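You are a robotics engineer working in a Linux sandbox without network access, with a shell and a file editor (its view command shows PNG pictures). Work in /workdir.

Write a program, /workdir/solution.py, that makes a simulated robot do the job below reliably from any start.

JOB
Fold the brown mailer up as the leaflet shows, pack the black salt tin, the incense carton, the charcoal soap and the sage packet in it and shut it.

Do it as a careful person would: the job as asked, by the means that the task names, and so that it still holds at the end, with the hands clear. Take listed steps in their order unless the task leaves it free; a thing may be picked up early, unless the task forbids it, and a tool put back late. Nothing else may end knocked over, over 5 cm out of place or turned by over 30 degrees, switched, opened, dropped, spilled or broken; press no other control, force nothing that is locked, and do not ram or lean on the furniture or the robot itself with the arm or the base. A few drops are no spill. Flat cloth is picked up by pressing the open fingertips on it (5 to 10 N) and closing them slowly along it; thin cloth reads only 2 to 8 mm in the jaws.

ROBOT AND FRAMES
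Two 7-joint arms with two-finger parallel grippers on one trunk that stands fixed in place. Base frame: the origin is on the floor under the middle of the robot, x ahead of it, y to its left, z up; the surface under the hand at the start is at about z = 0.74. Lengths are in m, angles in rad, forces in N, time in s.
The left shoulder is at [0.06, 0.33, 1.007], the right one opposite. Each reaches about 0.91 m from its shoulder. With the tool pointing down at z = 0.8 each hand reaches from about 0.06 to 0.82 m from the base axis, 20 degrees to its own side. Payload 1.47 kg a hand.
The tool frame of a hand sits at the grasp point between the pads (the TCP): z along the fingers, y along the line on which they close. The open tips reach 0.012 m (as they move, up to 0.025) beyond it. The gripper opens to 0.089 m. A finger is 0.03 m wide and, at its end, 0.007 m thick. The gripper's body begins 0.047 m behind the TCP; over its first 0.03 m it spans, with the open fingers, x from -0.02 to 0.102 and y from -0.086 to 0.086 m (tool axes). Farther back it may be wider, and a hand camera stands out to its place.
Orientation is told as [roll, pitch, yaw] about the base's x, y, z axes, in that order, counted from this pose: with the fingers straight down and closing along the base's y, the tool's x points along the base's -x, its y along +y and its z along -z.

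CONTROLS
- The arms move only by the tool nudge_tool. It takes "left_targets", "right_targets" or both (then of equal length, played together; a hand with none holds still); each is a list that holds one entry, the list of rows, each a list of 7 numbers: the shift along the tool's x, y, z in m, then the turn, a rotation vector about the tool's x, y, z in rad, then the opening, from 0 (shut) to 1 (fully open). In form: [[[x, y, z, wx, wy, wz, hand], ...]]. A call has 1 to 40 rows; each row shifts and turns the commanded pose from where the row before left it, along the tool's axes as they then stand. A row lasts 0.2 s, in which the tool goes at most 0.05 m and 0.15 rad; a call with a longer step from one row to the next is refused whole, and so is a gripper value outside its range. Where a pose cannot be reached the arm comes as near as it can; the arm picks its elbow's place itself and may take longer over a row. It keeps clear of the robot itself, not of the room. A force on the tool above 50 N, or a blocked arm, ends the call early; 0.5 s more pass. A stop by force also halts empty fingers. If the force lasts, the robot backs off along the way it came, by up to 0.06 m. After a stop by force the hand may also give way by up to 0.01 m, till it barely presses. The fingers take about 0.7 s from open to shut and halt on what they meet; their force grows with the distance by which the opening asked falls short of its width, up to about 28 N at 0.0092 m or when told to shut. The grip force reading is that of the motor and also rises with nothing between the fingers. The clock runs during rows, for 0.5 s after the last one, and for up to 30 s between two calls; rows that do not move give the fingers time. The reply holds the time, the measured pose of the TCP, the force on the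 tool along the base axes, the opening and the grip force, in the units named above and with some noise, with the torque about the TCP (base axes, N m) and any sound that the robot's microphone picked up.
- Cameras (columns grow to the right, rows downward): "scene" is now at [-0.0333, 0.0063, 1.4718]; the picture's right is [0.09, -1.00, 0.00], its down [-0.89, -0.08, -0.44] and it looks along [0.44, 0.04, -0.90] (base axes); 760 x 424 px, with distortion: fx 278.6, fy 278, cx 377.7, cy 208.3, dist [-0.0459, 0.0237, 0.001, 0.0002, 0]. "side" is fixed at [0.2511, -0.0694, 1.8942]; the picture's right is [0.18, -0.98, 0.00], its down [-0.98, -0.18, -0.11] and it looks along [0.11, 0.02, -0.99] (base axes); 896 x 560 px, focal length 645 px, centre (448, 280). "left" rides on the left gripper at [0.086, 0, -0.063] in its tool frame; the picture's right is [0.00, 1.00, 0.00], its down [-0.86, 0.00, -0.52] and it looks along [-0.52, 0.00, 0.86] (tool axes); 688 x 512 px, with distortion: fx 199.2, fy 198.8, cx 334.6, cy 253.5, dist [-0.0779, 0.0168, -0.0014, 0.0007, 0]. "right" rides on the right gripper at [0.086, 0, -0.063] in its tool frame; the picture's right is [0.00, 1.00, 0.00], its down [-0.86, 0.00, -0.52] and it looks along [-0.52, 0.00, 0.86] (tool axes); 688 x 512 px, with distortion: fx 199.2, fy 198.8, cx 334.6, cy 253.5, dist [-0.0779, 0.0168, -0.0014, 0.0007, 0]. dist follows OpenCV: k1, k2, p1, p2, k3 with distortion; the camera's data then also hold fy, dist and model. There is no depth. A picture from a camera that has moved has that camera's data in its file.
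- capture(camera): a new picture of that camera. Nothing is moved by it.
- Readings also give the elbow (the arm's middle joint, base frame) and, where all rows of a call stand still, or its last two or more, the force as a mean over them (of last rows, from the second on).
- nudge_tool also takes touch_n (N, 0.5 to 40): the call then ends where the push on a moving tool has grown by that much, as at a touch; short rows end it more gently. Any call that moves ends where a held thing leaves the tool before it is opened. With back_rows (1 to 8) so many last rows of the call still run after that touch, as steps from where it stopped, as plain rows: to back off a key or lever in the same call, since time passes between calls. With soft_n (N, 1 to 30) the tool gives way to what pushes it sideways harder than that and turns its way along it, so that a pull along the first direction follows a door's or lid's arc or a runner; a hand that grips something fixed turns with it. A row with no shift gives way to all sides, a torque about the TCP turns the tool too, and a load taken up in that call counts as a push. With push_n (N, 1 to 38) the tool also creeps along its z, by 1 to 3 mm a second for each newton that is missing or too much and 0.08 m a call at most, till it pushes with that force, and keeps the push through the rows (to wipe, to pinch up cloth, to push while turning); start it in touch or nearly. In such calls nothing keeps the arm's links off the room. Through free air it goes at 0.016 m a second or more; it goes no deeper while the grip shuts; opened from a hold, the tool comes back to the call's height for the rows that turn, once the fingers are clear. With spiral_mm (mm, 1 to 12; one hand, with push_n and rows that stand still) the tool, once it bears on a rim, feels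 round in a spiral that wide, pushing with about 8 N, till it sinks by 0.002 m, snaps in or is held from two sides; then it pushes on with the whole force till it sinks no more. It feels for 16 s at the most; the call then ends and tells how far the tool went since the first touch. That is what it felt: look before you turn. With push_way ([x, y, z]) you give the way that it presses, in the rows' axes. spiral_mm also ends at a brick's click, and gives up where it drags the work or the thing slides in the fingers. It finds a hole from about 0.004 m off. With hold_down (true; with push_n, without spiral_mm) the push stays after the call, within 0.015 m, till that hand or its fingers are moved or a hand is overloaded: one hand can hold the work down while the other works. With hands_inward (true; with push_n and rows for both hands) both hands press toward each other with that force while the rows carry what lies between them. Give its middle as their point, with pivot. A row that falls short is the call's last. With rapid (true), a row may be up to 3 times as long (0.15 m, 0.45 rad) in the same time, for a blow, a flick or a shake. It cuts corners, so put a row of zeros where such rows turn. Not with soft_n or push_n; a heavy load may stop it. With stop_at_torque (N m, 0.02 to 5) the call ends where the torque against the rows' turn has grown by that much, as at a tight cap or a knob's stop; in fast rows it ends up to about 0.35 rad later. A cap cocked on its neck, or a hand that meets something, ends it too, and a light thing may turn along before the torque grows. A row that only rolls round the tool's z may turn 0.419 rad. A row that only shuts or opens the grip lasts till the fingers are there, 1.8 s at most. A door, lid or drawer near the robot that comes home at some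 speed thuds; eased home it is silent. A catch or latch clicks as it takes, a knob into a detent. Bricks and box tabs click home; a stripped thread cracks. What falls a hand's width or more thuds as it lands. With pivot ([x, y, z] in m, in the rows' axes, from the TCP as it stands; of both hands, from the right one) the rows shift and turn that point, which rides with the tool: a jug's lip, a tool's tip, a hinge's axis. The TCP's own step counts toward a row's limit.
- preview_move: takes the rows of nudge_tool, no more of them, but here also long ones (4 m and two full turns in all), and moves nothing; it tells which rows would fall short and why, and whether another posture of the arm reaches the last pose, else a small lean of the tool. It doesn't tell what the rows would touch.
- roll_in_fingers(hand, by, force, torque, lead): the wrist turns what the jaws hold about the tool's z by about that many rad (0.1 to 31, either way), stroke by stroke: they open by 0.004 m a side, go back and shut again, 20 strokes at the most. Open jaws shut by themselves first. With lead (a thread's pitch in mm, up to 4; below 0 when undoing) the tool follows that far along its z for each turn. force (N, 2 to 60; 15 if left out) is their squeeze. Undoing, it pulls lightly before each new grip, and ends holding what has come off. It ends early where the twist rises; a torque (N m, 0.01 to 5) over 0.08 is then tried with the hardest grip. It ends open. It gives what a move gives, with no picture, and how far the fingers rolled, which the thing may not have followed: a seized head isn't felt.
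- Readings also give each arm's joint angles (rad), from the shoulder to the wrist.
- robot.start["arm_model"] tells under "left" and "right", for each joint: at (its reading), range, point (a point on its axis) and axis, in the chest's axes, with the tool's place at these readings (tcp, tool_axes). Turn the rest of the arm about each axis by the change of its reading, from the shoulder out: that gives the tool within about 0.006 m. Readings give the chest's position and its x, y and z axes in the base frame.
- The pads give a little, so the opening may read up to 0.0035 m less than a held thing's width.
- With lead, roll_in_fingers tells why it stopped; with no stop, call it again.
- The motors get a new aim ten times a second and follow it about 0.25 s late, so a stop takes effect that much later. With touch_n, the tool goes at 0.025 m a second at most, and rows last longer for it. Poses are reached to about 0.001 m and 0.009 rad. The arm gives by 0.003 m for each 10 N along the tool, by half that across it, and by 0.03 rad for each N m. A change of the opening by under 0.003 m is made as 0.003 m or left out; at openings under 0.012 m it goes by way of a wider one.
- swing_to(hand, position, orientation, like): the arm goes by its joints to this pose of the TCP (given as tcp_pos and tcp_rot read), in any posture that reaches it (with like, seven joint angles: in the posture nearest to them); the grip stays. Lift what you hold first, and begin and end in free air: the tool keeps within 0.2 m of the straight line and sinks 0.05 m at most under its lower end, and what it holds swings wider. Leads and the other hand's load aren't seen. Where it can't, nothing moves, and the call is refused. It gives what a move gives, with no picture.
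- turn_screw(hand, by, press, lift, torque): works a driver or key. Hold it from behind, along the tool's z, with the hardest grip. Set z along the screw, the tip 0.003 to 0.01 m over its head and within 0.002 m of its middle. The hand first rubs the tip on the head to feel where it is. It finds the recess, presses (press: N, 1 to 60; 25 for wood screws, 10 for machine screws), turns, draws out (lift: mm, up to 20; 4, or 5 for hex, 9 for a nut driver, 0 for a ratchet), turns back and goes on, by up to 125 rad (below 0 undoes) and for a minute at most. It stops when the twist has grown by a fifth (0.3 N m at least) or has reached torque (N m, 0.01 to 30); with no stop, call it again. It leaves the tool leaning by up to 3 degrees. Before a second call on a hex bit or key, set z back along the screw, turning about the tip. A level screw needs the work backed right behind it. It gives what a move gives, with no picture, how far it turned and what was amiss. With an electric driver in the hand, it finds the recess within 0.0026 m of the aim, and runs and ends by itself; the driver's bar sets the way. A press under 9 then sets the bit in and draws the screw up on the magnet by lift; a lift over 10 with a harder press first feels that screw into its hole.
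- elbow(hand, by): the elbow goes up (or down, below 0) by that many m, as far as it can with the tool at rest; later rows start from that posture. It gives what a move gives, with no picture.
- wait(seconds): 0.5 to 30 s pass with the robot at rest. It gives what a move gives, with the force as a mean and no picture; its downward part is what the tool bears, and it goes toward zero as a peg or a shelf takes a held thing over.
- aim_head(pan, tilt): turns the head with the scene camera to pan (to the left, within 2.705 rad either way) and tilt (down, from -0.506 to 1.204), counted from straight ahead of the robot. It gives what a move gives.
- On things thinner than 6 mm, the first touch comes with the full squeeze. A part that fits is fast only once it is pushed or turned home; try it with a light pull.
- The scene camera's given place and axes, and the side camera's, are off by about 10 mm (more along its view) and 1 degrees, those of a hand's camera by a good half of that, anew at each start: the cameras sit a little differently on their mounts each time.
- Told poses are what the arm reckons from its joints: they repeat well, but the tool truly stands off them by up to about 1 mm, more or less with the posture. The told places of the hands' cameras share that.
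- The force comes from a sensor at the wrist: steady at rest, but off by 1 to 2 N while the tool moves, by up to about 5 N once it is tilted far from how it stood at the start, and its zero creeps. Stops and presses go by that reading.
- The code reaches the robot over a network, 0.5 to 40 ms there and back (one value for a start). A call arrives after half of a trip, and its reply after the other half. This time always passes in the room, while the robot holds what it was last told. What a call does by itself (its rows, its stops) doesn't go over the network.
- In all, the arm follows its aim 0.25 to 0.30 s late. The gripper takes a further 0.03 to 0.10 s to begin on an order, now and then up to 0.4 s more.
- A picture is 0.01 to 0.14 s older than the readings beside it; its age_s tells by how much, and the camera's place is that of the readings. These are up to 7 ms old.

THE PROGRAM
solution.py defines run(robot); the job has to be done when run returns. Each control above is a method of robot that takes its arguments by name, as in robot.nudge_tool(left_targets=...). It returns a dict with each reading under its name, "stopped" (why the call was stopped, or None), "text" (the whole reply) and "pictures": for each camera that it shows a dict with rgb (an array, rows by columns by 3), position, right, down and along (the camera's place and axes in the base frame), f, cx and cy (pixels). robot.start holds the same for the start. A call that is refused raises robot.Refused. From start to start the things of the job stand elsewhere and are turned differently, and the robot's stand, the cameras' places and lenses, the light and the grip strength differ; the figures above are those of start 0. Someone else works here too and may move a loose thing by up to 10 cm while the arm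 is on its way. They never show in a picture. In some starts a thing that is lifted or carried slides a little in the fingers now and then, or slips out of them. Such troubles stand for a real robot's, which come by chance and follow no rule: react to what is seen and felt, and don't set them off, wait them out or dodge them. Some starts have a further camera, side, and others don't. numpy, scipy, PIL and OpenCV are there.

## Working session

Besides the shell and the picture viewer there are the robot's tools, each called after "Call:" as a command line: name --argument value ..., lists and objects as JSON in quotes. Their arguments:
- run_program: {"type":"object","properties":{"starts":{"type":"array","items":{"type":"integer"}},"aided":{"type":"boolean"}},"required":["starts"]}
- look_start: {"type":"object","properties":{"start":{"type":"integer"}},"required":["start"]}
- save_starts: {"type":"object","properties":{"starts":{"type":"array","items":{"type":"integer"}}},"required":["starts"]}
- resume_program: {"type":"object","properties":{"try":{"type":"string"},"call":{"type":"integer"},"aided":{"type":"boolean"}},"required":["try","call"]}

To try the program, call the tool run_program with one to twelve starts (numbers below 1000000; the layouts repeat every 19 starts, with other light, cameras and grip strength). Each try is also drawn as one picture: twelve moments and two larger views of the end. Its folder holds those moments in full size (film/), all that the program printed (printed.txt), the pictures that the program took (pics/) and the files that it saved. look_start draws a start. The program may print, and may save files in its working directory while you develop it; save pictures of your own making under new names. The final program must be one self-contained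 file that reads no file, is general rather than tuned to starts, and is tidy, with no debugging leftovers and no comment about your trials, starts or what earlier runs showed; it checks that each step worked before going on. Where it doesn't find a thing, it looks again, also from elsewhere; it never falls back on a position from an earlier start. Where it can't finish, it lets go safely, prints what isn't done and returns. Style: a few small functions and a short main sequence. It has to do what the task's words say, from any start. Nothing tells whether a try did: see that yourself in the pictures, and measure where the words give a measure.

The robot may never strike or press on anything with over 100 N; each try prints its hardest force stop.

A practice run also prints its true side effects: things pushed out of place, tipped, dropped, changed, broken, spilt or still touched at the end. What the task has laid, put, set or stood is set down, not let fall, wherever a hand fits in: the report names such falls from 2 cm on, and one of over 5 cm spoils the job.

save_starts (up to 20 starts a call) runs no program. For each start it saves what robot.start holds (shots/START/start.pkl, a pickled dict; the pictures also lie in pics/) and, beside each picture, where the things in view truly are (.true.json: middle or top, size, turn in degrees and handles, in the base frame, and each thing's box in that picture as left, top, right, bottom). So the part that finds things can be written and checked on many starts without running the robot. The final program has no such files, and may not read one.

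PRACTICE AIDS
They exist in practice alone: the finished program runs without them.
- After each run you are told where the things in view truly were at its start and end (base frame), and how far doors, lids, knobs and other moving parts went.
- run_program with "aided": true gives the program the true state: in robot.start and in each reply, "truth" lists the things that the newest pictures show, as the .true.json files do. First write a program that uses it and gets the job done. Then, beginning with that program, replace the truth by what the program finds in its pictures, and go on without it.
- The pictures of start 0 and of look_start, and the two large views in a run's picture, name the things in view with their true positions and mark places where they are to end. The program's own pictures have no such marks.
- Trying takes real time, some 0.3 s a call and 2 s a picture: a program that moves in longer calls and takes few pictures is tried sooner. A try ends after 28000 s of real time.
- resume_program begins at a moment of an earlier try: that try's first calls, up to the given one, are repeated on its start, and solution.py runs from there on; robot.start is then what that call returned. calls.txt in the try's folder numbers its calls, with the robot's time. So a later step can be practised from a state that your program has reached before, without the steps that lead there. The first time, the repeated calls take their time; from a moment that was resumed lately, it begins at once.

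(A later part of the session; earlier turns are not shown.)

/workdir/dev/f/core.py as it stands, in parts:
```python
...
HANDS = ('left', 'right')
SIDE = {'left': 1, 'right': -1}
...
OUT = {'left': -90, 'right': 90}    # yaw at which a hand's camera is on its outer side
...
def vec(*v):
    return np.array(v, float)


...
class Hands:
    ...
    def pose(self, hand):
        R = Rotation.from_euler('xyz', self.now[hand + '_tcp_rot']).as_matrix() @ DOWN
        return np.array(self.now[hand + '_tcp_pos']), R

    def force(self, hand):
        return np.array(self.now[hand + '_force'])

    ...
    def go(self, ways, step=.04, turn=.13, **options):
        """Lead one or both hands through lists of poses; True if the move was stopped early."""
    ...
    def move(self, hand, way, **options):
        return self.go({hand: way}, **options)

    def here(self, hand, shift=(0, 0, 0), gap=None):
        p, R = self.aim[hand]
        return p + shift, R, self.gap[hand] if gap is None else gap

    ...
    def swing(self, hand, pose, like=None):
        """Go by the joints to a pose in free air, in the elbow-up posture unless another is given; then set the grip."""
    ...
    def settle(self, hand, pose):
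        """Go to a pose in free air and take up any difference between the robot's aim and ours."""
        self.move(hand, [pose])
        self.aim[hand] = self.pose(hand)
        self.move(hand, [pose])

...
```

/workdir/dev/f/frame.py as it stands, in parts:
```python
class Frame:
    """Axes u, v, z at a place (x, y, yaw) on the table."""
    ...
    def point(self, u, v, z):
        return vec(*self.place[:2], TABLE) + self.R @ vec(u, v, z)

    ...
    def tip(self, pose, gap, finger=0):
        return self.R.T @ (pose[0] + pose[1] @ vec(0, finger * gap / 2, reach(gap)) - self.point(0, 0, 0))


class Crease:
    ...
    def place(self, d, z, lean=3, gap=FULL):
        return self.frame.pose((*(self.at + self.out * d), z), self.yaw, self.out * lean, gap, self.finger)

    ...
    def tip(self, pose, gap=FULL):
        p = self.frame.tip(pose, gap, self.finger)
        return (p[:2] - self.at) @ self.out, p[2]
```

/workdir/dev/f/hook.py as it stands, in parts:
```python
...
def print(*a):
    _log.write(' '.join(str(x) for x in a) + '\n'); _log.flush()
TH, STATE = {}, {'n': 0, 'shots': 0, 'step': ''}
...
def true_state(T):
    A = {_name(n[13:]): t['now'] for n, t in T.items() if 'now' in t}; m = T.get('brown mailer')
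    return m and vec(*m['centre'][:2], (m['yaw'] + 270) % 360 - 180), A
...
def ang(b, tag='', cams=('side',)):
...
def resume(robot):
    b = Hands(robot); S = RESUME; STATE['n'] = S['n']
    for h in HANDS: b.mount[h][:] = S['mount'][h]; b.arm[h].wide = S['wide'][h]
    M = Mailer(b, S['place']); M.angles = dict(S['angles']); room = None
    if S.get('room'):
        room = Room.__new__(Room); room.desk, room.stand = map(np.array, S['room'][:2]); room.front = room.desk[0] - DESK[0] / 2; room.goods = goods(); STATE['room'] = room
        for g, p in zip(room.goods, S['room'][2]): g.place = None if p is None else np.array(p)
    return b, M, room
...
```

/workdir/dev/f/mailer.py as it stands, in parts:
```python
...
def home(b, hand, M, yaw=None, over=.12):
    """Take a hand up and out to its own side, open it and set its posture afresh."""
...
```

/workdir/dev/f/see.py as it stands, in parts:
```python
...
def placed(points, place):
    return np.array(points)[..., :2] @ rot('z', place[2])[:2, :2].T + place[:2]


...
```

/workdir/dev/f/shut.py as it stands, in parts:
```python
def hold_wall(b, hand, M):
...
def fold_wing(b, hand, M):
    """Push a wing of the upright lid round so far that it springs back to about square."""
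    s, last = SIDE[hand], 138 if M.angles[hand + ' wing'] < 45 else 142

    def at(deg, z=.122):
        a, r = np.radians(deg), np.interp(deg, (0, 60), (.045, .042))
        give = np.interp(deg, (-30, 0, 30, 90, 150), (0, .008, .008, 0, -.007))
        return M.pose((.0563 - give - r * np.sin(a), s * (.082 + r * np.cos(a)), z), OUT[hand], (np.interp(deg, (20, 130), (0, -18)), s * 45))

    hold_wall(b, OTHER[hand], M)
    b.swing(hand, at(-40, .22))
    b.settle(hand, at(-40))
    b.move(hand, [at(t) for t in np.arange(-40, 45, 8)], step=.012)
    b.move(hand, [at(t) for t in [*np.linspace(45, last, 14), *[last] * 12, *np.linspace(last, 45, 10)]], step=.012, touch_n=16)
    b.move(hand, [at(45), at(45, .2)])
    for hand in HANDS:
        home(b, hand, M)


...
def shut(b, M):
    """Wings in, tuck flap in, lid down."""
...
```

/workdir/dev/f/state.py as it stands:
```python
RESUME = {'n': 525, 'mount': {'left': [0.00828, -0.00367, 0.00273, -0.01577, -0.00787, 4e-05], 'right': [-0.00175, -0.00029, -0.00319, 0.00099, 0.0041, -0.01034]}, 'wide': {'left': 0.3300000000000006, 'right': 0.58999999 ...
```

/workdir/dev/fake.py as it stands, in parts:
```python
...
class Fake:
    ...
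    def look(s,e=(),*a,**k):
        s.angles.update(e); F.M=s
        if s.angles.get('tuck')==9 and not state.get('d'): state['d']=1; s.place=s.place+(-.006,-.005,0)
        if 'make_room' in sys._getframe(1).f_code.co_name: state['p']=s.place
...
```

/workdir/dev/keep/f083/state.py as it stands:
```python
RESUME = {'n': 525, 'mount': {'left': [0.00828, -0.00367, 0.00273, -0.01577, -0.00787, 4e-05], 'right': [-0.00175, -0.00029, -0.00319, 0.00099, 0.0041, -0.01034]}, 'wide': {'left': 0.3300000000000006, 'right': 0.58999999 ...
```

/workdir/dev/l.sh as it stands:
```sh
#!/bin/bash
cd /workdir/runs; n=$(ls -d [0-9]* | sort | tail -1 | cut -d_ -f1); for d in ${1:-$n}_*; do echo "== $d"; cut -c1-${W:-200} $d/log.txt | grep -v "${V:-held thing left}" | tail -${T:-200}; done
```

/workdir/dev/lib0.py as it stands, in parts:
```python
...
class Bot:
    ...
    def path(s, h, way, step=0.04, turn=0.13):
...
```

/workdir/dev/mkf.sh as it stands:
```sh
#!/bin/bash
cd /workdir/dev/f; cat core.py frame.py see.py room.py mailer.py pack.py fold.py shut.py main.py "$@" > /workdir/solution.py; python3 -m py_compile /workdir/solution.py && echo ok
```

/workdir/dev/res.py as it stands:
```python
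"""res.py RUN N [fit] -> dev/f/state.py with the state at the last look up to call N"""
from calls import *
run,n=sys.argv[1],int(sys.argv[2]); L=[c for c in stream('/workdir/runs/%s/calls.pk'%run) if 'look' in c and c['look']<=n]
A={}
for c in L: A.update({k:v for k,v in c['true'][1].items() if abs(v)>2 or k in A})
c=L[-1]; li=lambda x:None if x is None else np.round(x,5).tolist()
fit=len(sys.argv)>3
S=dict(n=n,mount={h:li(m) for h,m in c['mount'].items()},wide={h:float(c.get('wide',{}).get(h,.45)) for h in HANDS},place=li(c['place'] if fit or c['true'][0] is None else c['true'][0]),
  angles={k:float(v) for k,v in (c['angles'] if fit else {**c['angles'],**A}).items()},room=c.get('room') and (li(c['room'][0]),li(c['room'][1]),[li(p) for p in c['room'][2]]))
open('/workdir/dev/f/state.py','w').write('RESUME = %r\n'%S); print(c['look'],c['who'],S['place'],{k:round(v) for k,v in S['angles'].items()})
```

```bash
cd /workdir; dev/py dev/calls.py 084_start14 578 668 lr | cut -c1-200; grep -n "" runs/084_start14/log.txt | tail -28 | cut -c1-160
```

```text
578 swing sw |l tip[-27.5 261.4 199.4] g89 F[-0.1 -0.4 -0.4] |r tip[ -29.7 -258.9  200. ] g88 F[ 0.  -0.1  0.1]
579 hold_wall nu |l tip[-27.5 261.3 199.5] g89 F[-0.4 -0.2  0. ] |r tip[-29.3 -89.5 120.4] g0 F[-0.2 -0.2  0.3]
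580 settle nu |l tip[-27.5 261.4 199.4] g89 F[-0.1 -0.1 -0.2] |r tip[-29.4 -88.7  80.4] g0 F[0.  0.  0.3]
581 settle nu |l tip[-27.5 261.4 199.5] g89 F[0.1 0.  0. ] |r tip[-29.3 -88.9  80.2] g0 F[-0.1 -0.   0.4]
582 touch nu |l tip[-27.5 261.4 199.5] g89 F[ 0.1 -0.1 -0.2] |r tip[-29.7 -88.6  67.9] g0 F[-0.6 -0.9  1.4]
583 hold_down nu |l tip[-27.8 261.3 199.6] g89 F[ 0.  -0.2 -0.1] |r tip[-29.6 -87.5  67. ] g0 F[-5.4 -3.7 17.2]
584 hold_down nu |l tip[-27.9 261.3 199.7] g89 F[ 0.1 -0.3  0. ] |r tip[-29.6 -87.5  66.8] g0 F[-1.4 -6.7 37.2]
585 hold_down nu |l tip[-27.9 261.4 199.6] g89 F[ 0.  -0.2 -0.3] |r tip[-29.6 -87.5  66.9] g0 F[-0.2 -1.6 36.6]
  look 587 [ 0.392  0.039 -2.   ] {'right rim': 94, 'right front ear': 90, 'right wall': 90, 'right lining': 86, 'right back ear': 90, 'front': 90, 'back': 89, 'tuck': 9}
589 swing sw |l tip[ 86.5 123.8 228.6] g89 F[ 0.2  0.1 -0.2] |r tip[-29.6 -87.5  66.9] g0 F[-0.4 -1.5 36.9]
590 swing nu |l tip[ 86.5 115.4 219.7] g0 F[0.1 0.  0.2] |r tip[-29.6 -87.5  66.9] g0 F[-0.5 -1.6 36.6]
591 settle nu |l tip[ 86.8 115.8 122.2] g0 F[-0.3 -0.1  0.1] |r tip[-29.6 -87.5  66.9] g0 F[-0.5 -1.2 36.4]
592 settle nu |l tip[ 86.5 115.5 122.1] g0 F[-0.3  0.2  0.1] |r tip[-29.6 -87.5  66.9] g0 F[-0.5 -1.5 36.4]
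593 fold_wing nu |l tip[ 23.4 116.1 121.7] g0 F[ 1.6  2.9 -0.3] |r tip[-29.3 -88.2  66.8] g0 F[ 0.1 -2.9 35.5]
594 fold_wing nu |l tip[ 21.5 111.9 121.8] g0 F[-0.   0.2  0.1] |r tip[-29.6 -87.2  66.6] g0 F[ 0.2 -0.9 34. ]
595 fold_wing nu |l tip[ 21.3 111.5 199.5] g0 F[-0.1 -0.3  0. ] |r tip[-29.6 -87.1  66.7] g0 F[ 0.3 -1.1 33.8]
596 travel nu |l tip[-27.2 258.6 200.8] g89 F[ 0.  -0.3 -0.4] |r tip[-29.6 -87.1  66.6] g0 F[ 0.  -0.9 34.9]
597 swing sw |l tip[-27.5 259.9 200.2] g89 F[-0.1 -0.2 -0.1] |r tip[-29.5 -87.1  66.7] g0 F[-0.1 -0.8 34.4]
598 travel nu |l tip[-27.3 259.8 200. ] g89 F[-0.2 -0.3 -0.2] |r tip[-35.3 -94.8  75.4] g0 F[-0.3 -0.3  0.1]
599 travel nu |l tip[-27.2 259.9 200. ] g89 F[-0.2 -0.1 -0.4] |r tip[-35.6 -95.8  96.7] g0 F[ 0.  -0.1  0.1]
600 travel nu |l tip[-27.2 259.8 200. ] g89 F[-0.2 -0.  -0.3] |r tip[-37.1 -95.7 199.8] g89 F[-0.5 -0.2  0.2]
601 swing sw |l tip[-27.3 259.8 200. ] g89 F[-0.1 -0.2 -0.3] |r tip[ -31.3 -260.1  200.2] g89 F[-0.2 -0.1  0.1]
  look 603 [ 0.389  0.038 -1.   ] {'left wing': 86, 'left rim': 94, 'right rim': 94, 'left wall': 90, 'right wall': 90, 'right front ear': 90, 'left front ear': 90, 'left lining': 86, 'right lining': 
605 travel nu |l tip[-28.7 261.7 198.9] g89 F[-0.1 -0.   0.1] |r tip[ -32.9 -258.3  200.2] g89 F[-0.2 -0.1  0. ]
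606 swing sw |l tip[-28.5 261.1 199.9] g89 F[-0.   0.1 -0.2] |r tip[ -32.9 -258.2  200.2] g89 F[0. 0. 0.]
607 hold_wall nu |l tip[-29.8  91.1 119.7] g0 F[-0.3  0.4  0.1] |r tip[ -33.  -258.4  200.2] g89 F[-0.1  0.1  0.3]
608 settle nu |l tip[-30.   91.3  80. ] g0 F[-0.4 -0.3  0.2] |r tip[ -32.9 -258.2  200.1] g89 F[-0.2 -0.2  0. ]
609 settle nu |l tip[-29.   91.4  79.3] g0 F[-0.3 -0.1  0.3] |r tip[ -32.9 -258.2  200.2] g89 F[-0.2 -0.2  0.2]
610 touch nu |l tip[-28.9  91.5  67.8] g0 F[0.1 0.6 1.2] |r tip[ -33.  -258.2  200.2] g89 F[-0.3 -0.3  0.1]
611 hold_down nu |l tip[-28.7  90.6  67.1] g0 F[-6.   3.4 17.1] |r tip[ -33.2 -258.2  200.3] g89 F[-0.3 -0.2  0. ]
612 hold_down nu |l tip[-28.8  90.6  67. ] g0 F[-2.4  5.  35. ] |r tip[ -33.3 -258.3  200.3] g89 F[-0.2 -0.1  0. ]
613 hold_down nu |l tip[-28.8  90.6  67. ] g0 F[-0.7  1.4 35.1] |r tip[ -33.3 -258.3  200.3] g89 F[-0.2 -0.3  0.1]
  look 615 [ 0.389  0.038 -1.   ] {'left rim': 94, 'left front ear': 90, 'left wall': 90, 'left lining': 86, 'left wing': 86, 'left back ear': 90, 'front': 90, 'back': 89, 'tuck': 9}
617 swing sw |l tip[-28.8  90.6  67. ] g0 F[-1.4  1.4 35.8] |r tip[  85.3 -124.5  229.1] g89 F[-0.9  0.4  0.5]
618 swing nu |l tip[-28.8  90.6  67. ] g0 F[-0.6  1.3 35.3] |r tip[  85.1 -116.1  220.2] g0 F[-0.7  0.4  0.9]
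619 settle nu |l tip[-28.8  90.6  67. ] g0 F[-0.6  1.1 35.3] |r tip[  86.  -115.8  122.1] g0 F[-0.4  0.5  0.8]
620 settle nu |l tip[-28.8  90.6  67. ] g0 F[-0.7  1.4 35.3] |r tip[  85.4 -115.9  122.4] g0 F[-0.6  0.5  1. ]
621 fold_wing nu |l tip[-28.8  90.7  67. ] g0 F[-0.9  1.9 35.4] |r tip[  22.2 -115.3  121.1] g0 F[ 0.6 -3.   1. ]
622 fold_wing nu |l tip[-28.7  90.4  67. ] g0 F[-1.9  1.3 36. ] |r tip[  19.7 -111.   122. ] g0 F[-0.4  0.3  0.7]
623 fold_wing nu |l tip[-28.8  90.4  67. ] g0 F[-0.5  1.1 34.6] |r tip[  19.7 -110.5  201. ] g0 F[-0.6  0.3  0.7]
624 travel nu |l tip[-35.4  97.   76.6] g0 F[-0.6  0.4  0. ] |r tip[  20.  -110.2  200.6] g0 F[-0.9  0.4  0.8]
625 travel nu |l tip[-35.3  96.9  96.7] g0 F[-0.5 -0.  -0.1] |r tip[  20.  -110.4  200.5] g0 F[-0.9  0.3  0.6]
626 swing sw |l tip[-35.1  96.7 127. ] g0 F[0.  0.  0.1] |r tip[  20.  -110.3  200.5] g0 F[-0.7  0.4  0.7]
627 swing sw |l tip[-35.2  96.6 157.4] g0 F[-0.6 -0.1  0.1] |r tip[  20.  -110.3  200.5] g0 F[-0.9  0.6  0.8]
628 swing sw |l tip[-35.3  96.7 187.7] g0 F[-0.1 -0.3  0.1] |r tip[  20.  -110.2  200.5] g0 F[-0.6  0.5  0.7]
629 travel nu |l tip[-36.9  96.8 199.8] g89 F[ 0.   0.  -0.1] |r tip[  20.  -110.3  200.5] g0 F[-0.6  0.5  0.6]
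630 swing sw |l tip[-26.8 261.9 199. ] g89 F[-0.4  0.1 -0.1] |r tip[  20.  -110.3  200.5] g0 F[-0.6  0.5  0.5]
631 travel nu |l tip[-26.7 261.8 199.1] g89 F[-0.2 -0.  -0.2] |r tip[ -30.9 -256.6  200.7] g89 F[-0.3 -0.   0.2]
632 swing sw |l tip[-26.7 261.8 199.1] g89 F[-0.5 -0.  -0.2] |r tip[ -30.5 -257.7  199.6] g89 F[-0.2 -0.   0.1]
  look 634 [ 0.386  0.037 -2.   ] {'right wing': 87, 'left wing': 86, 'right rim': 94, 'left rim': 94, 'right wall': 90, 'right front ear': 90, 'left wall': 90, 'left front ear': 90, 'right lining': 8
636 swing sw |l tip[ 99.8 223.3 159.4] g89 F[-0.4 -0.   0.2] |r tip[ -23.1 -257.1  199.8] g89 F[-0.3 -0.3 -0.1]
637 swing nu |l tip[ 93.4 219.5 149.6] g0 F[-0.3 -0.1 -0.1] |r tip[ -23.1 -257.1  199.7] g89 F[-0.3 -0.2  0. ]
638 back_stop nu |l tip[ 97.5 169.9  49.9] g0 F[-0.5  0.2  0.3] |r tip[ -23.2 -257.1  199.8] g89 F[-0.3 -0.3  0.1]
639 settle nu |l tip[90.5 -0.3 34.1] g0 F[-0.1  0.1  0.2] |r tip[ -23.1 -257.1  199.7] g89 F[-0.3 -0.3  0. ]
640 settle nu |l tip[90.2 -0.8 35.2] g0 F[-0.4 -0.1  0. ] |r tip[ -23.1 -257.   199.8] g89 F[-0.4 -0.1  0. ]
641 back_stop nu |l tip[71.5  0.3 35.8] g0 F[ 0.3 -0.3 -0.2] |r tip[ -23.1 -257.1  199.7] g89 F[-0.3 -0.2  0. ]
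  look 643 [ 0.386  0.037 -2.   ] {'back': 89, 'left back ear': 90, 'left wing': 86, 'right back ear': 90, 'left lining': 86, 'left rim': 94, 'left wall': 90, 'right wing': 87, 'right lining': 85}
645 swing sw |l tip[71.3  0.4 35.7] g0 F[-0.3 -0.1 -0.1] |r tip[ -32.  -199.1  282.4] g89 F[-0.1 -0.2  0.3]
646 swing nu |l tip[71.3  0.4 35.7] g0 F[-0.1 -0.4 -0.1] |r tip[ -32.  -199.1  269.8] g30 F[-0.2 -0.  -0.1]
647 settle nu |l tip[71.2  0.4 35.7] g0 F[-0.3 -0.3 -0.4] |r tip[ 45.1   1.5 250. ] g30 F[-0.1 -0.2  0.4]
648 settle nu |l tip[71.1  0.1 35.7] g0 F[-0.3 -0.2 -0.2] |r tip[ 45.5   0.3 249.1] g30 F[-0.3 -0.2  0.1]
649 tuck_in nu |l tip[71.2  0.2 35.7] g0 F[-0.3 -0.  -0.1] |r tip[ 45.9  -0.3 234. ] g30 F[-0.3 -0.1  0.3]
650 touch nu |l tip[71.1  0.2 35.7] g0 F[-0.4 -0.  -0.1] |r tip[ 45.9   0.  230. ] g30 F[-0.7 -0.5  1. ]
651 lead_lid nu |l tip[71.4  0.3 35.8] g0 F[ 1.2 -0.1 -0.2] |r tip[-86.1   0.6  67.3] g30 F[-2.4  0.2  1.5]
652 lead_lid nu |l tip[72.3  0.7 36.5] g0 F[ 3.   0.1 -0.2] |r tip[-59.9   0.9  84.7] g30 F[-3.5 -0.9  1.8]
653 lead_lid nu |l tip[71.5  0.2 36. ] g0 F[ 2.3 -0.   0.5] |r tip[-63.4   0.9  63.4] g30 F[-3.7 -0.4  2.4]
654 lead_lid nu |l tip[70.8  0.1 35.7] g0 F[-0.1 -0.1  0. ] |r tip[-74.8   0.7  64.8] g30 F[-0.5 -0.   0.3]
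  look 656 [0.385 0.043 3.   ] {'tuck': 104, 'back': 90, 'front': 90, 'lid': 67, 'right back ear': 90, 'left back ear': 90, 'left wing': 88, 'right wing': 88, 'left front ear': 90, 'right front ear': 
658 press_lid nu |l tip[ 71.8 -12.   35.9] g0 F[-0.2  0.1  0. ] |r tip[-30.3  -1.2 140. ] g30 F[-0.4 -0.2  0.2]
659 press_lid nu |l tip[ 71.6 -12.1  36. ] g0 F[-0.3  0.2  0.2] |r tip[-35.9  -1.   88. ] g30 F[-1.2 -0.8  3.7]
660 press_lid wa |l tip[ 71.6 -12.1  36. ] g0 F[-0.2  0.1  0.1] |r tip[-35.9  -1.   88. ] g30 F[-0.9 -0.7  3.5]
661 travel nu |l tip[ 71.7 -12.1  35.9] g0 F[-0.5  0.   0.2] |r tip[-36.1  -1.6 144.9] g30 F[-0.4 -0.1  0. ]
662 travel nu |l tip[ 71.7 -12.1  35.9] g0 F[-0.4  0.   0.2] |r tip[-35.8  -2.1 199.6] g89 F[-0.3 -0.1 -0.2]
663 swing sw |l tip[ 71.4 -12.4  35.9] g0 F[-0.7  0.   0.3] |r tip[ -30.9 -261.7  199.7] g89 F[-0.3 -0.2  0. ]
  look 665 [0.385 0.043 3.   ] {'back': 90, 'lid': 78, 'right back ear': 90, 'left back ear': 90, 'right wing': 89, 'right lining': 85, 'right rim': 94, 'left wing': 89, 'right wall': 90, 'left lining
  look 668 [0.385 0.043 3.   ] {'back': 90, 'lid': 78, 'right back ear': 90, 'left back ear': 90, 'right wing': 89, 'right lining': 85, 'right rim': 94, 'left wing': 89, 'right wall': 90, 'left lining
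59:544 pack/put_in e[ 0.3  0.6 -0.3] 
60:    held sage packet [-0.7 -1.2  6.5] 0
61:557 find black salt tin e [-2.1 -2.7  0. ]
62:561 pick black salt tin left [ 0.378  0.438 96.459] 0.0481 17.2
63:567 pack/put_in e[ 1.   1.2 -0.3] 
64:    held black salt tin [ 6.8 -0.9  6.5] 0
65:587 shut/fold_wing/hold_wall e[ 0.4 -0.2 -0.5] rl=86/90 rr=94/90
66:603 shut e[ 0.1  1.4 -0.2] lg=86/89
67:604 crease left wing 89
68:615 shut/fold_wing/hold_wall e[ 0.9  1.4 -0.4] 
69:634 shut e[ 0.2  0.9 -0.8] rg=87/89
70:635 crease right wing 89
71:643 shut e[-1.5  0.5 -0.2] 
72:656 shut/tuck_in e[-0.5 -0.7  0.2] lid=67/68 tuck=104/100
73:657 crease lid 68
74:665 shut e[-1.9  0.1  0.2] lg=89/89 lid=78/90
75:666 crease lid 78
76:666 crease lid 78
77:668 shut e[-1.5  0.2  0.4] 
78:677 shut e[-2.   0.4  0.4] 
79:678 crease lid 78
80:678 crease lid 78
81:680 shut e[-1.9  0.3  0.6] 
82:689 shut e[-2.1  0.5  0.3] 
83:690 crease lid 78
84:690 crease lid 78
85:692 shut e[-2.   0.6  0.6] 
86:Stopped: the "lid" crease does not stay folded. Not done: shut the mailer.
```

```bash
cd /workdir; dev/py dev/res.py 084_start14 587 fit; python3 - <<'E'
s=open('/workdir/dev/f/state.py').read(); print(s[:200])
E
cat > dev/f/e.py <<'E'
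def wing_test(b, hand, M, lasts):
    s = SIDE[hand]
    def at(deg, z=.122):
        a, r = np.radians(deg), np.interp(deg, (0, 60), (.045, .042))
        give = np.interp(deg, (-30, 0, 30, 90, 150), (0, .008, .008, 0, -.007))
        return M.pose((.0563 - give - r * np.sin(a), s * (.082 + r * np.cos(a)), z), OUT[hand], (np.interp(deg, (20, 130), (0, -18)), s * 45))
    b.swing(hand, at(-40, .22))
    b.settle(hand, at(-40))
    b.move(hand, [at(t) for t in np.arange(-40, 45, 8)], step=.012)
    for last in lasts:
        r = b.move(hand, [at(t) for t in [*np.linspace(45, last, 14), *[last] * 9]], step=.012, touch_n=16)
        ang(b, '%s max %d %s F%s' % (hand, last, r, b.force(hand)), (hand, 'side'))
        b.move(hand, [at(t) for t in np.linspace(last, 45, 10)], step=.012)
        ang(b, 'rest', (hand, 'side'))
    b.move(hand, [at(45), at(45, .2)])
    for hand in HANDS:
        home(b, hand, M)
    ang(b, 'home', ('left', 'right', 'side'))
def run(robot):
    b, M, room = resume(robot)
    b.gap['right'] = 0
    wing_test(b, 'left', M, (138, 142, 146, 150))
    M.look({'left wing': 90})
    hold_wall(b, 'left', M)
    wing_test(b, 'right', M, (144, 148))
E
dev/mkf.sh hook.py state.py e.py
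```

```text
587 shut/fold_wing/hold_wall [0.39239, 0.03878, -2.51722] {'front': 90, 'back': 89, 'tuck': 9, 'lid': 0, 'left back ear': 90, 'left front ear': 90, 'right back ear': 90, 'right front ear': 90, 'left wall': 90, 'left rim': 90, 'left lining': 90, 'right wall': 90, 'right rim': 90, 'right lining': 90, 'left wing': 0}
RESUME = {'n': 587, 'mount': {'left': [-0.00545, -0.0024, 0.01227, -0.00728, -0.00372, -0.01337], 'right': [-0.00269, 0.00016, 0.0114, -0.00452, 0.00385, -0.00352]}, 'wide': {'left': 0.330000000000000
ok
```

Call:
resume_program --try "084_start14" --call 588 --aided true

```text
start 14: the program ran to its end; ended at 1116 s after 84 calls; force stops 0; side effects: none; picture: runs/085_start14/film.png
truly, at the start (base frame, m): brown mailer middle [0.483, 0.144, 0.741], turned -168.0 degrees; black salt tin middle [0.262, 0.178, 0.749], turned 31.0 degrees; brown mailer inside top [0.484, 0.14, 0.743], turned -168.0 degrees; incense carton middle [0.42, 0.324, 0.749], turned -134.0 degrees; charcoal soap middle [0.294, -0.34, 0.749], turned -160.0 degrees; sage packet middle [0.431, -0.434, 0.749], turned 169.0 degrees; brown mailer left front ear middle [0.577, 0.252, 0.741], turned to -0.0 degrees (shut 90.0, open 0.0); brown mailer left wall top middle [0.639, 0.177, 0.741], turned to 0.0 degrees (shut 90.0, open 0.0); brown mailer left outer wall middle [0.605, 0.17, 0.741], turned to -0.0 degrees (shut 90.0, open 0.0); brown mailer left inner wall middle [0.673, 0.184, 0.741], turned to 0.0 degrees (shut 90.0, open 0.0); brown mailer right lid wing middle [0.416, -0.049, 0.741], turned to 0.0 degrees (shut 90.0, open 0.0); brown mailer tuck flap middle [0.536, -0.108, 0.741], turned to -0.0 degrees (shut 90.0, open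 0.0); brown mailer front wall middle [0.465, 0.23, 0.741], turned to 0.0 degrees (shut 90.0, open 0.0); brown mailer left back ear middle [0.613, 0.083, 0.741], turned to 0.0 degrees (shut 90.0, open 0.0); brown mailer lid middle [0.519, -0.027, 0.741], turned to -0.0 degrees (shut 90.0, open 0.0); brown mailer right back ear middle [0.388, 0.035, 0.741], turned to 0.0 degrees (shut 90.0, open 0.0)
truly, at the end (base frame, m): brown mailer middle [0.389, 0.039, 0.742], turned -92.0 degrees; black salt tin middle [0.407, 0.039, 0.753], turned -11.0 degrees; brown mailer inside top [0.393, 0.039, 0.743], turned -92.0 degrees; incense carton middle [0.408, 0.094, 0.753], turned 177.0 degrees; charcoal soap middle [0.408, -0.018, 0.753], turned -1.0 degrees; sage packet middle [0.357, 0.04, 0.753], turned -91.0 degrees; brown mailer right lid wing middle [0.419, -0.041, 0.859], turned to 96.0 degrees (shut 90.0, open 0.0); brown mailer left lid wing middle [0.425, 0.116, 0.859], turned to 98.9 degrees (shut 90.0, open 0.0); brown mailer right wall top middle [0.385, -0.051, 0.804], turned to 94.2 degrees (shut 90.0, open 0.0); brown mailer left wall top middle [0.393, 0.13, 0.804], turned to 94.9 degrees (shut 90.0, open 0.0); brown mailer right outer wall middle [0.385, -0.054, 0.773], turned to 89.6 degrees (shut 90.0, open 0.0); brown mailer left outer wall middle [0.393, 0.133, 0.773], turned to 89.6 degrees (shut 90.0, open 0.0); brown mailer right front ear middle [0.354, -0.049, 0.771], turned to 89.5 degrees (shut 90.0, open 0.0); brown mailer left front ear middle [0.361, 0.131, 0.771], turned to 89.5 degrees (shut 90.0, open 0.0); brown mailer right inner wall middle [0.386, -0.047, 0.773], turned to 85.1 degrees (shut 90.0, open 0.0); brown mailer left inner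 wall middle [0.393, 0.126, 0.773], turned to 84.9 degrees (shut 90.0, open 0.0)
truly, parts that move: brown mailer left front ear turns from 90 (shut) to 0 (open) degrees: -0 at the start, -11.8 to 126.5 on the way, 89.5 at the end; brown mailer left wall top turns from 90 (shut) to 0 (open) degrees: 0 at the start, -0.2 to 97.9 on the way, 94.9 at the end; brown mailer left outer wall turns from 90 (shut) to 0 (open) degrees: -0 at the start, -0 to 91.2 on the way, 89.6 at the end; brown mailer left inner wall turns from 90 (shut) to 0 (open) degrees: 0 at the start, 0 to 100 on the way, 84.9 at the end; brown mailer right lid wing turns from 90 (shut) to 0 (open) degrees: 0 at the start, -0.8 to 166.2 on the way, 96 at the end; brown mailer tuck flap turns from 90 (shut) to 0 (open) degrees: -0 at the start, -0 to 27.9 on the way, 9 at the end; brown mailer front wall turns from 90 (shut) to 0 (open) degrees: 0 at the start, 0 to 140.6 on the way, 90.4 at the end; brown mailer left back ear turns from 90 (shut) to 0 (open) degrees: 0 at the start, -1.2 to 136.4 on the way, 89.5 at the end
```

```bash
cd /workdir; W=230 dev/l.sh
```

```text
== 085_start14
595 left max 138 False F[-1.2  0.2 -0.3] [ 0.39  0.04 -1.  ] back=88.3 front=90.6 lr=93.5 lg=154.8 lid=-1.4 rbe=89.8 rfe=89.8 rl=85.9 rr=94.4 rw=90.3 rg=-0.8 tuck=9.0
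598 rest  back=89.4 lw=89.6 lg=86.0
601 left max 142 False F[-1.2  0.3 -0.5]  back=88.9 lg=159.6
604 rest  back=89.4 lg=92.4
607 left max 146 False F[-1.4  0.3  0. ]  back=88.3 lg=163.4
610 rest  back=89.4 lg=96.0
613 left max 150 False F[-1.4  0.1 -0.4]  back=88.3 lg=167.7
616 rest  back=89.4 lg=99.0
626 home  lfe=89.5 ll=85.8 rl=85.1 rw=89.6
628  e[-0.5  0.7 -0.1] lfe=90/90 ll=86/90 lr=94/90 lw=90/90 lg=99/90 rfe=90/90 rl=85/90 rr=94/90 rw=90/90
640 hold_wall e[ 0.6  1.  -0. ] back=89/89 front=90/90 lbe=90/90 tuck=9/9
649 right max 144 False F[-2.   0.4  0. ] [ 0.39   0.038 -3.   ] back=88.3 lbe=89.5 ll=85.1 lr=94.8 rg=161.3
652 rest  back=89.4 rg=89.4
655 right max 148 False F[-2.2  0.3  0.9]  back=88.3 rg=166.2
658 rest  back=89.4 rg=96.1
671 home  
```

```bash
cd /workdir; python3 - <<'E'
p='dev/f/shut.py'; s=open(p).read()
s=s.replace("    s, last = SIDE[hand], 138 if M.angles[hand + ' wing'] < 45 else 142\n","    s, last = SIDE[hand], 145\n")
open(p,'w').write(s)
E
cat > dev/f/e.py <<'E'
def where(b, M, tag):
    STATE['fresh'] = {}
    for c in ('right', 'left', 'side'): b.robot.capture(camera=c if c in b.robot.start['pictures'] or c in HANDS else 'scene')
    p = true_state(TH)[0]; F = Frame(p)
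    print(STATE['n'], tag, p, [(n[:6], np.round((np.array(t['centre']) - F.point(0, 0, 0)) @ F.R * 1e3, 1), t.get('yaw')) for n, t in STATE['fresh'].items() if n in ('incense carton', 'charcoal soap', 'black salt tin', 'sage packet')])
_hw = hold_wall
def hold_wall(b, hand, M):
    if STATE['n'] > 590: _hw(b, hand, M)
_pl = press_lid
def press_lid(b, hand, M):
    where(b, M, 'tucked'); _pl(b, hand, M)
def run(robot):
    b, M, room = resume(robot)
    b.gap['right'] = 0
    shut(b, M); where(b, M, 'end')
E
dev/mkf.sh hook.py state.py e.py
```

```text
ok
```

Call:
resume_program --try "084_start14" --call 588 --aided true

```text
start 14: the program ran to its end; ended at 1158 s after 87 calls; force stops 0; side effects: none; picture: runs/086_start14/film.png
truly, at the start (base frame, m): brown mailer middle [0.483, 0.144, 0.741], turned -168.0 degrees; black salt tin middle [0.262, 0.178, 0.749], turned 31.0 degrees; brown mailer inside top [0.484, 0.14, 0.743], turned -168.0 degrees; incense carton middle [0.42, 0.324, 0.749], turned -134.0 degrees; charcoal soap middle [0.294, -0.34, 0.749], turned -160.0 degrees; sage packet middle [0.431, -0.434, 0.749], turned 169.0 degrees; brown mailer left front ear middle [0.577, 0.252, 0.741], turned to -0.0 degrees (shut 90.0, open 0.0); brown mailer left wall top middle [0.639, 0.177, 0.741], turned to 0.0 degrees (shut 90.0, open 0.0); brown mailer left outer wall middle [0.605, 0.17, 0.741], turned to -0.0 degrees (shut 90.0, open 0.0); brown mailer left inner wall middle [0.673, 0.184, 0.741], turned to 0.0 degrees (shut 90.0, open 0.0); brown mailer right lid wing middle [0.416, -0.049, 0.741], turned to 0.0 degrees (shut 90.0, open 0.0); brown mailer tuck flap middle [0.536, -0.108, 0.741], turned to -0.0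 degrees (shut 90.0, open 0.0); brown mailer front wall middle [0.465, 0.23, 0.741], turned to 0.0 degrees (shut 90.0, open 0.0); brown mailer left back ear middle [0.613, 0.083, 0.741], turned to 0.0 degrees (shut 90.0, open 0.0); brown mailer lid middle [0.519, -0.027, 0.741], turned to -0.0 degrees (shut 90.0, open 0.0); brown mailer right back ear middle [0.388, 0.035, 0.741], turned to 0.0 degrees (shut 90.0, open 0.0)
truly, at the end (base frame, m): brown mailer inside top [0.389, 0.039, 0.743], turned -92.0 degrees; brown mailer right wall top middle [0.382, -0.051, 0.804], turned to 94.2 degrees (shut 90.0, open 0.0); brown mailer left wall top middle [0.388, 0.129, 0.804], turned to 94.4 degrees (shut 90.0, open 0.0); brown mailer right outer wall middle [0.382, -0.055, 0.773], turned to 89.6 degrees (shut 90.0, open 0.0); brown mailer left outer wall middle [0.388, 0.132, 0.773], turned to 89.6 degrees (shut 90.0, open 0.0); brown mailer right lid wing middle [0.383, -0.043, 0.779], turned to 89.9 degrees (shut 90.0, open 0.0); brown mailer right inner wall middle [0.382, -0.047, 0.773], turned to 85.1 degrees (shut 90.0, open 0.0); brown mailer left lid wing middle [0.389, 0.121, 0.779], turned to 89.4 degrees (shut 90.0, open 0.0); brown mailer left inner wall middle [0.388, 0.125, 0.773], turned to 84.9 degrees (shut 90.0, open 0.0); brown mailer lid middle [0.386, 0.039, 0.802], turned to 91.5 degrees (shut 90.0, open 0.0); brown mailer front wall middle [0.328, 0.041, 0.773], turned to 89.7 degrees (shut 90.0, open 0.0); brown mailer tuck flap middle [0.331, 0.041, 0.772], turned to 88.1 degrees (shut 90.0, open 0.0); brown mailer back wall middle [0.441, 0.037, 0.773], turned to 90.7 degrees (shut 90.0, open 0.0); leaflet middle [0.648, -0.506, 0.873],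 turned -93.0 degrees
truly, parts that move: brown mailer left front ear turns from 90 (shut) to 0 (open) degrees: -0 at the start, -0 to 90.1 on the way, 89.5 at the end; brown mailer left wall top turns from 90 (shut) to 0 (open) degrees: 0 at the start, 0 to 94.7 on the way, 94.4 at the end; brown mailer left outer wall turns from 90 (shut) to 0 (open) degrees: -0 at the start, -0 to 90.4 on the way, 89.6 at the end; brown mailer left inner wall turns from 90 (shut) to 0 (open) degrees: 0 at the start, 0 to 85.8 on the way, 84.9 at the end; brown mailer right lid wing turns from 90 (shut) to 0 (open) degrees: 0 at the start, -0.8 to 90 on the way, 89.9 at the end; brown mailer tuck flap turns from 90 (shut) to 0 (open) degrees: -0 at the start, -0 to 108.5 on the way, 88.1 at the end; brown mailer front wall turns from 90 (shut) to 0 (open) degrees: 0 at the start, 0 to 90.4 on the way, 89.7 at the end; brown mailer left back ear turns from 90 (shut) to 0 (open) degrees: 0 at the start, 0 to 90.1 on the way, 89.5 at the end
```

```bash
cd /workdir; W=260 dev/l.sh; r=$(ls runs | tail -1); dev/py dev/calls.py $r 630 665 lr | grep -i "lead_lid\|press" | cut -c1-200
```

```text
== 086_start14
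602 shut e[-0.1  0.7 -0.7] lfe=90/90 ll=86/90 lr=94/90 lw=90/90 lg=90/89 rfe=90/90 rl=85/90 rr=94/90 rw=90/90 tuck=9/9
603 crease left wing 89
614 fold_wing/hold_wall/hold_wall e[ 0.3  0.9 -0.7] back=89/89 front=90/90 lbe=90/90
633 shut e[ 0.2  0.2 -0.3] rg=90/89
634 crease right wing 89
642 shut e[-0.8  0.1  0.2] 
655 shut/tuck_in e[0.1 0.2 0.6] lid=68/68 tuck=104/100
656 crease lid 68
659 tucked [ 0.384  0.039 -2.   ] [('black ', array([18. , -0.4, 13. ]), -11.0), ('incens', array([17.1, 54.6, 12. ]), 177.0), ('charco', array([ 22. , -56.3,  12. ]), 0.0), ('sage p', array([-32. ,  -1.1,  12. ]), -90.0)]
667 shut e[-1.5  0.6  0.4] lid=92/90
668 crease lid 90
674 end [ 0.385  0.039 -2.   ] [('black ', array([18. , -0.4, 13. ]), -11.0), ('incens', array([16.1, 54.6, 12. ]), 177.0), ('charco', array([ 21. , -56.3,  12. ]), 0.0), ('sage p', array([-32. ,  -1.1,  12. ]), -90.0)]
650 lead_lid nu |l tip[72.  -0.4 35.3] g0 F[ 1.2 -0.1  0.1] |r tip[-86.3   1.   68.6] g30 F[-2.4 -0.2  1.7]
651 lead_lid nu |l tip[72.8 -0.4 35.5] g0 F[2.9 0.  0.1] |r tip[-59.5   1.2  85.7] g30 F[-3.8 -0.6  1.8]
652 lead_lid nu |l tip[72.8 -0.4 35.4] g0 F[ 2.9 -0.1  0.2] |r tip[-63.5   0.9  64.4] g30 F[-2.8 -0.4  1.4]
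653 lead_lid nu |l tip[71.8 -0.2 34.9] g0 F[-0.1 -0.1  0.3] |r tip[-74.8   0.9  65.8] g30 F[-0.6 -0.1  0.3]
660 press_lid nu |l tip[71.8 -0.2 35. ] g0 F[-0.1  0.2  0. ] |r tip[-29.8   1.1 141.2] g30 F[-0.3 -0.   0.1]
661 press_lid nu |l tip[71.9 -0.2 35. ] g0 F[-0.2 -0.   0.4] |r tip[-35.6   1.1  62.9] g30 F[-1.8 -0.6  4.2]
662 press_lid wa |l tip[71.9 -0.2 35. ] g0 F[-0.2 -0.   0.2] |r tip[-35.6   1.1  62.9] g30 F[-1.8 -0.7  4.2]
```

```bash
cd /workdir; dev/py dev/calls.py 084_start6 44 92 lr | grep -v "swing\|travel" | cut -c1-170;  dev/py dev/calls.py 084_start6 150 160 lr | grep -v "swing\|travel" | cut -c1-170; dev/py dev/calls.py 084_start8 70 79 lr | grep -v "swing\|travel" | cut -c1-170; sed -n 50,58p runs/084_start6/calls.txt | cut -c1-150
```

```text
  look 45 [  0.342  -0.034 -15.   ] {}
47 slide nu |l tip[ -0.4 195.2 170.1] g0 F[ 0.2 -0.1 -0.1] |r tip[  -0.3 -126.6  169.7] g0 F[-0.1 -0.  -0.1]
50 slide nu |l tip[  0.2 193.6  20.2] g0 F[ 0.7 -0.2 -0.3] |r tip[  -0.6 -126.7   19.6] g0 F[-0.5 -0.2  0.2]
51 slide nu |l tip[  0.5 193.6   3.1] g0 F[-0.1 -0.  -0.2] |r tip[  -0.5 -126.5    2.9] g0 F[-0.3 -0.6  1.3]
52 slide nu |l tip[  0.5 193.6   2.8] g0 F[-1.7 -0.2  8.3] |r tip[  -0.2 -126.2    2.7] g0 F[-3.  -3.8  9.9]
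53 slide nu |l tip[  0.5 193.6   2.8] g0 F[-1.9 -0.1  8.4] |r tip[  -0.2 -126.2    2.7] g0 F[-2.9 -3.7  9.7]
54 slide nu |l tip[  0.5 193.6   2.8] g0 F[-1.9 -0.5  8.6] |r tip[  -0.2 -126.2    2.7] g0 F[-3.  -3.9  9.9]
55 slide nu |l tip[ -0.1 195.9   3. ] g0 F[0.  0.7 0.9] |r tip[   3.1 -122.     3.1] g0 F[-0.1  1.4  2.9]
56 slide nu |l tip[-22.1 272.5 169.7] g0 F[ 0.2  0.4 -0.2] |r tip[ 59.8 -38.  166.2] g0 F[-0.   0.4 -0.2]
  look 62 [  0.344  -0.031 -15.   ] {}
64 slide nu |l tip[ -2.  195.5 169.9] g0 F[ 0.1 -0.1 -0.3] |r tip[   0.9 -125.   170.5] g0 F[-0.4 -0.4 -0.2]
67 slide nu |l tip[ -1.2 194.9  19.7] g0 F[ 0.4 -0.3 -0.2] |r tip[   0.7 -125.2   20. ] g0 F[0.1 0.3 0.1]
68 slide nu |l tip[ -1.  195.    3.2] g0 F[ 0.4  0.1 -0.1] |r tip[   0.6 -125.5    2.9] g0 F[-0.3 -0.6  1.4]
69 slide nu |l tip[ -1.  194.9   2.9] g0 F[-0.7  1.3  8.3] |r tip[   0.8 -125.2    2.7] g0 F[-3.2 -4.1  9. ]
70 slide nu |l tip[ -1.  194.9   2.9] g0 F[-0.8  1.3  8.2] |r tip[   0.8 -125.2    2.7] g0 F[-3.  -3.7  9.4]
71 slide nu |l tip[ -1.  194.9   2.9] g0 F[-0.7  1.2  8.2] |r tip[   0.8 -125.2    2.7] g0 F[-2.8 -3.9  9.1]
72 slide nu |l tip[ -2.5 198.9   3.1] g0 F[-0.  -0.3  0.6] |r tip[   6.  -118.7    2.7] g0 F[-0.9 -1.   5.5]
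73 slide nu |l tip[-24.2 269.6 169.9] g0 F[ 0.3 -0.1 -0.2] |r tip[ 57.9 -40.9 167. ] g0 F[-0.2  0.  -0.5]
  look 79 [  0.347  -0.026 -14.   ] {}
81 slide nu |l tip[ -0.2 194.1 170.4] g0 F[ 0.1  0.  -0.5] |r tip[   0.5 -195.5  170.4] g0 F[ 0.   0.4 -0.1]
84 slide nu |l tip[ -0.6 194.4  20. ] g0 F[ 0.4 -0.3 -0.1] |r tip[   1.3 -196.2   20.1] g0 F[ 0.3  0.5 -0.7]
85 slide nu |l tip[ -0.4 194.4   3. ] g0 F[-0.8 -0.2  2.5] |r tip[   1.3 -195.6    2.9] g0 F[0.2 0.3 0.7]
86 slide nu |l tip[ -0.3 194.4   2.9] g0 F[-2.3  0.4  7. ] |r tip[   1.4 -195.6    2.7] g0 F[-1.8 -2.   8.4]
87 slide nu |l tip[ -0.3 194.4   2.9] g0 F[-2.3  0.7  6.9] |r tip[   1.4 -195.6    2.7] g0 F[-1.8 -1.6  8. ]
88 slide nu |l tip[ -0.3 194.4   2.8] g0 F[-3.6  1.1  9.8] |r tip[   1.4 -195.6    2.6] g0 F[-2.6 -2.5 11.7]
89 slide nu |l tip[  0.5 198.1   3.1] g0 F[-1.3  0.5  3. ] |r tip[   5.  -191.8    2.9] g0 F[-0.5  0.7  0.7]
90 slide nu |l tip[-22.1 263.2 169.8] g0 F[-0.   0.1 -0.2] |r tip[  72.9 -114.8  169.7] g0 F[-0.2  0.7 -0.6]
152 slide nu |l tip[ -0.8 194.   19.9] g0 F[ 0.3 -0.1 -0.1] |r tip[   0.1 -195.7   19.9] g0 F[ 0.3 -0.1 -0.3]
153 slide nu |l tip[ -0.8 194.    3.1] g0 F[-0.7  0.3  2.1] |r tip[   0.1 -195.5    3.6] g0 F[ 0.1 -0.2 -0.4]
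154 slide nu |l tip[ -0.1 193.7   2.8] g0 F[-3.1 -0.5  7.1] |r tip[   1.  -195.6    2.7] g0 F[-2.4  0.9  7.9]
155 slide nu |l tip[ -0.1 193.7   2.8] g0 F[-3.  -0.6  6.9] |r tip[   1.  -195.6    2.7] g0 F[-2.5  0.5  7.9]
156 slide nu |l tip[  0.1 193.7   2.8] g0 F[-4.7 -0.5 10.3] |r tip[   1.  -195.5    2.7] g0 F[-1.6 -1.1  9.3]
157 slide nu |l tip[-11.1 214.1   2.8] g0 F[ 1.7 -2.7  6.4] |r tip[  27.2 -173.     2.6] g0 F[-3.4 -2.9  9.5]
158 slide nu |l tip[-14.5 216.1 169.5] g0 F[-0.1  0.1 -0.3] |r tip[  26.6 -172.4  169.3] g0 F[-0.   0.3 -0.9]
71 slide nu |l tip[  1.9 194.9  20.5] g0 F[-0.2 -0.  -0.3] |r tip[  -1.5 -194.7   19.6] g0 F[-0.1 -0.3  0. ]
72 slide nu |l tip[  2.1 194.4   2.9] g0 F[-0.7 -0.1  1. ] |r tip[  -1.1 -194.8    2.7] g0 F[ 0.2 -0.4  0.3]
73 slide nu |l tip[  2.4 194.8   2.7] g0 F[-1.9 -0.7  7.4] |r tip[  -0.9 -194.9    2.5] g0 F[-2.6 -0.6  7.8]
74 slide nu |l tip[  2.4 194.8   2.7] g0 F[-2.8  0.3 10.3] |r tip[  -0.9 -194.8    2.4] g0 F[-4.  -1.  10.9]
75 slide nu |l tip[  2.4 194.8   2.7] g0 F[-2.4 -0.4  7.8] |r tip[  -0.9 -194.8    2.5] g0 F[-3.1 -0.5  8.5]
76 slide nu |l tip[ 16.9 201.8   2.8] g0 F[-0.6  0.   0.7] |r tip[   1.7 -188.9    2.5] g0 F[-0.1 -0.5  0.5]
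77 slide nu |l tip[110.3 237.4 169.2] g0 F[-0.7 -0.1 -0.4] |r tip[  16.8 -140.2  170.2] g0 F[-0.2 -0.4 -0.1]
50 76.9 s nudge_tool
51 78.5 s nudge_tool
52 79.7 s nudge_tool
53 80.9 s nudge_tool
54 82.0 s nudge_tool
55 83.4 s nudge_tool
56 85.0 s nudge_tool
57 86.1 s nudge_tool
58 87.1 s swing_to
```

```bash
cd /workdir; dev/py dev/res.py 084_start6 45 fit
cat > dev/f/e.py <<'E'
def slide2(b, spots, path, force=9):
    def poses(places, z):
        return {h: [Frame((*placed(spots[h], p), 0)).pose((0, 0, z[h]), OUT[h]) for p in places] for h in HANDS}
    b.go(poses(path[:1], dict.fromkeys(HANDS, .17)))
    for hand in HANDS:
        b.swing(hand, b.here(hand))
    b.go(poses(path[:1], dict.fromkeys(HANDS, .02)))
    b.go(poses(path[:1], dict.fromkeys(HANDS, -.005)), touch_n=3)
    z = {h: Frame(path[0]).tip(b.pose(h), 0)[2] for h in HANDS}
    for _ in range(3):
        z = {h: z[h] - (force - b.force(h)[2]) * .0004 for h in HANDS}
        b.go(poses(path[[0] * 3], z))
    print('pressed', force, b.force('left'), b.force('right'))
    for i in range(1, len(path), 2):
        r = b.go(poses(path[i:i + 2], z), step=.005, touch_n=30)
        print(i, r, b.force('left'), b.force('right'), b.now['text'].split('chest axes')[1][60:].replace('\n', ' ')[:200] if r else '')
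    b.go(poses(path[-1:], dict.fromkeys(HANDS, .17)))
def run(robot):
    b, M, room = resume(robot)
    p0 = M.place.copy(); p1 = (p0 + vec(.39, .04, 0)) / 2
    slide2(b, {'left': (0, .195), 'right': (0, -.195)}, np.linspace(p0, p1, 12), 9)
    print(p1); M.place = p1; M.look(); print(M.place)
    slide2(b, {'left': (0, .195), 'right': (0, -.195)}, np.linspace(M.place, vec(.39, .04, 0), 12), 5)
    M.place = vec(.39, .04, 0); M.look(); print(M.place)
E
dev/mkf.sh hook.py state.py e.py
```

```text
45 make_room [0.34156, -0.03518, -15.02584] {}
ok
```

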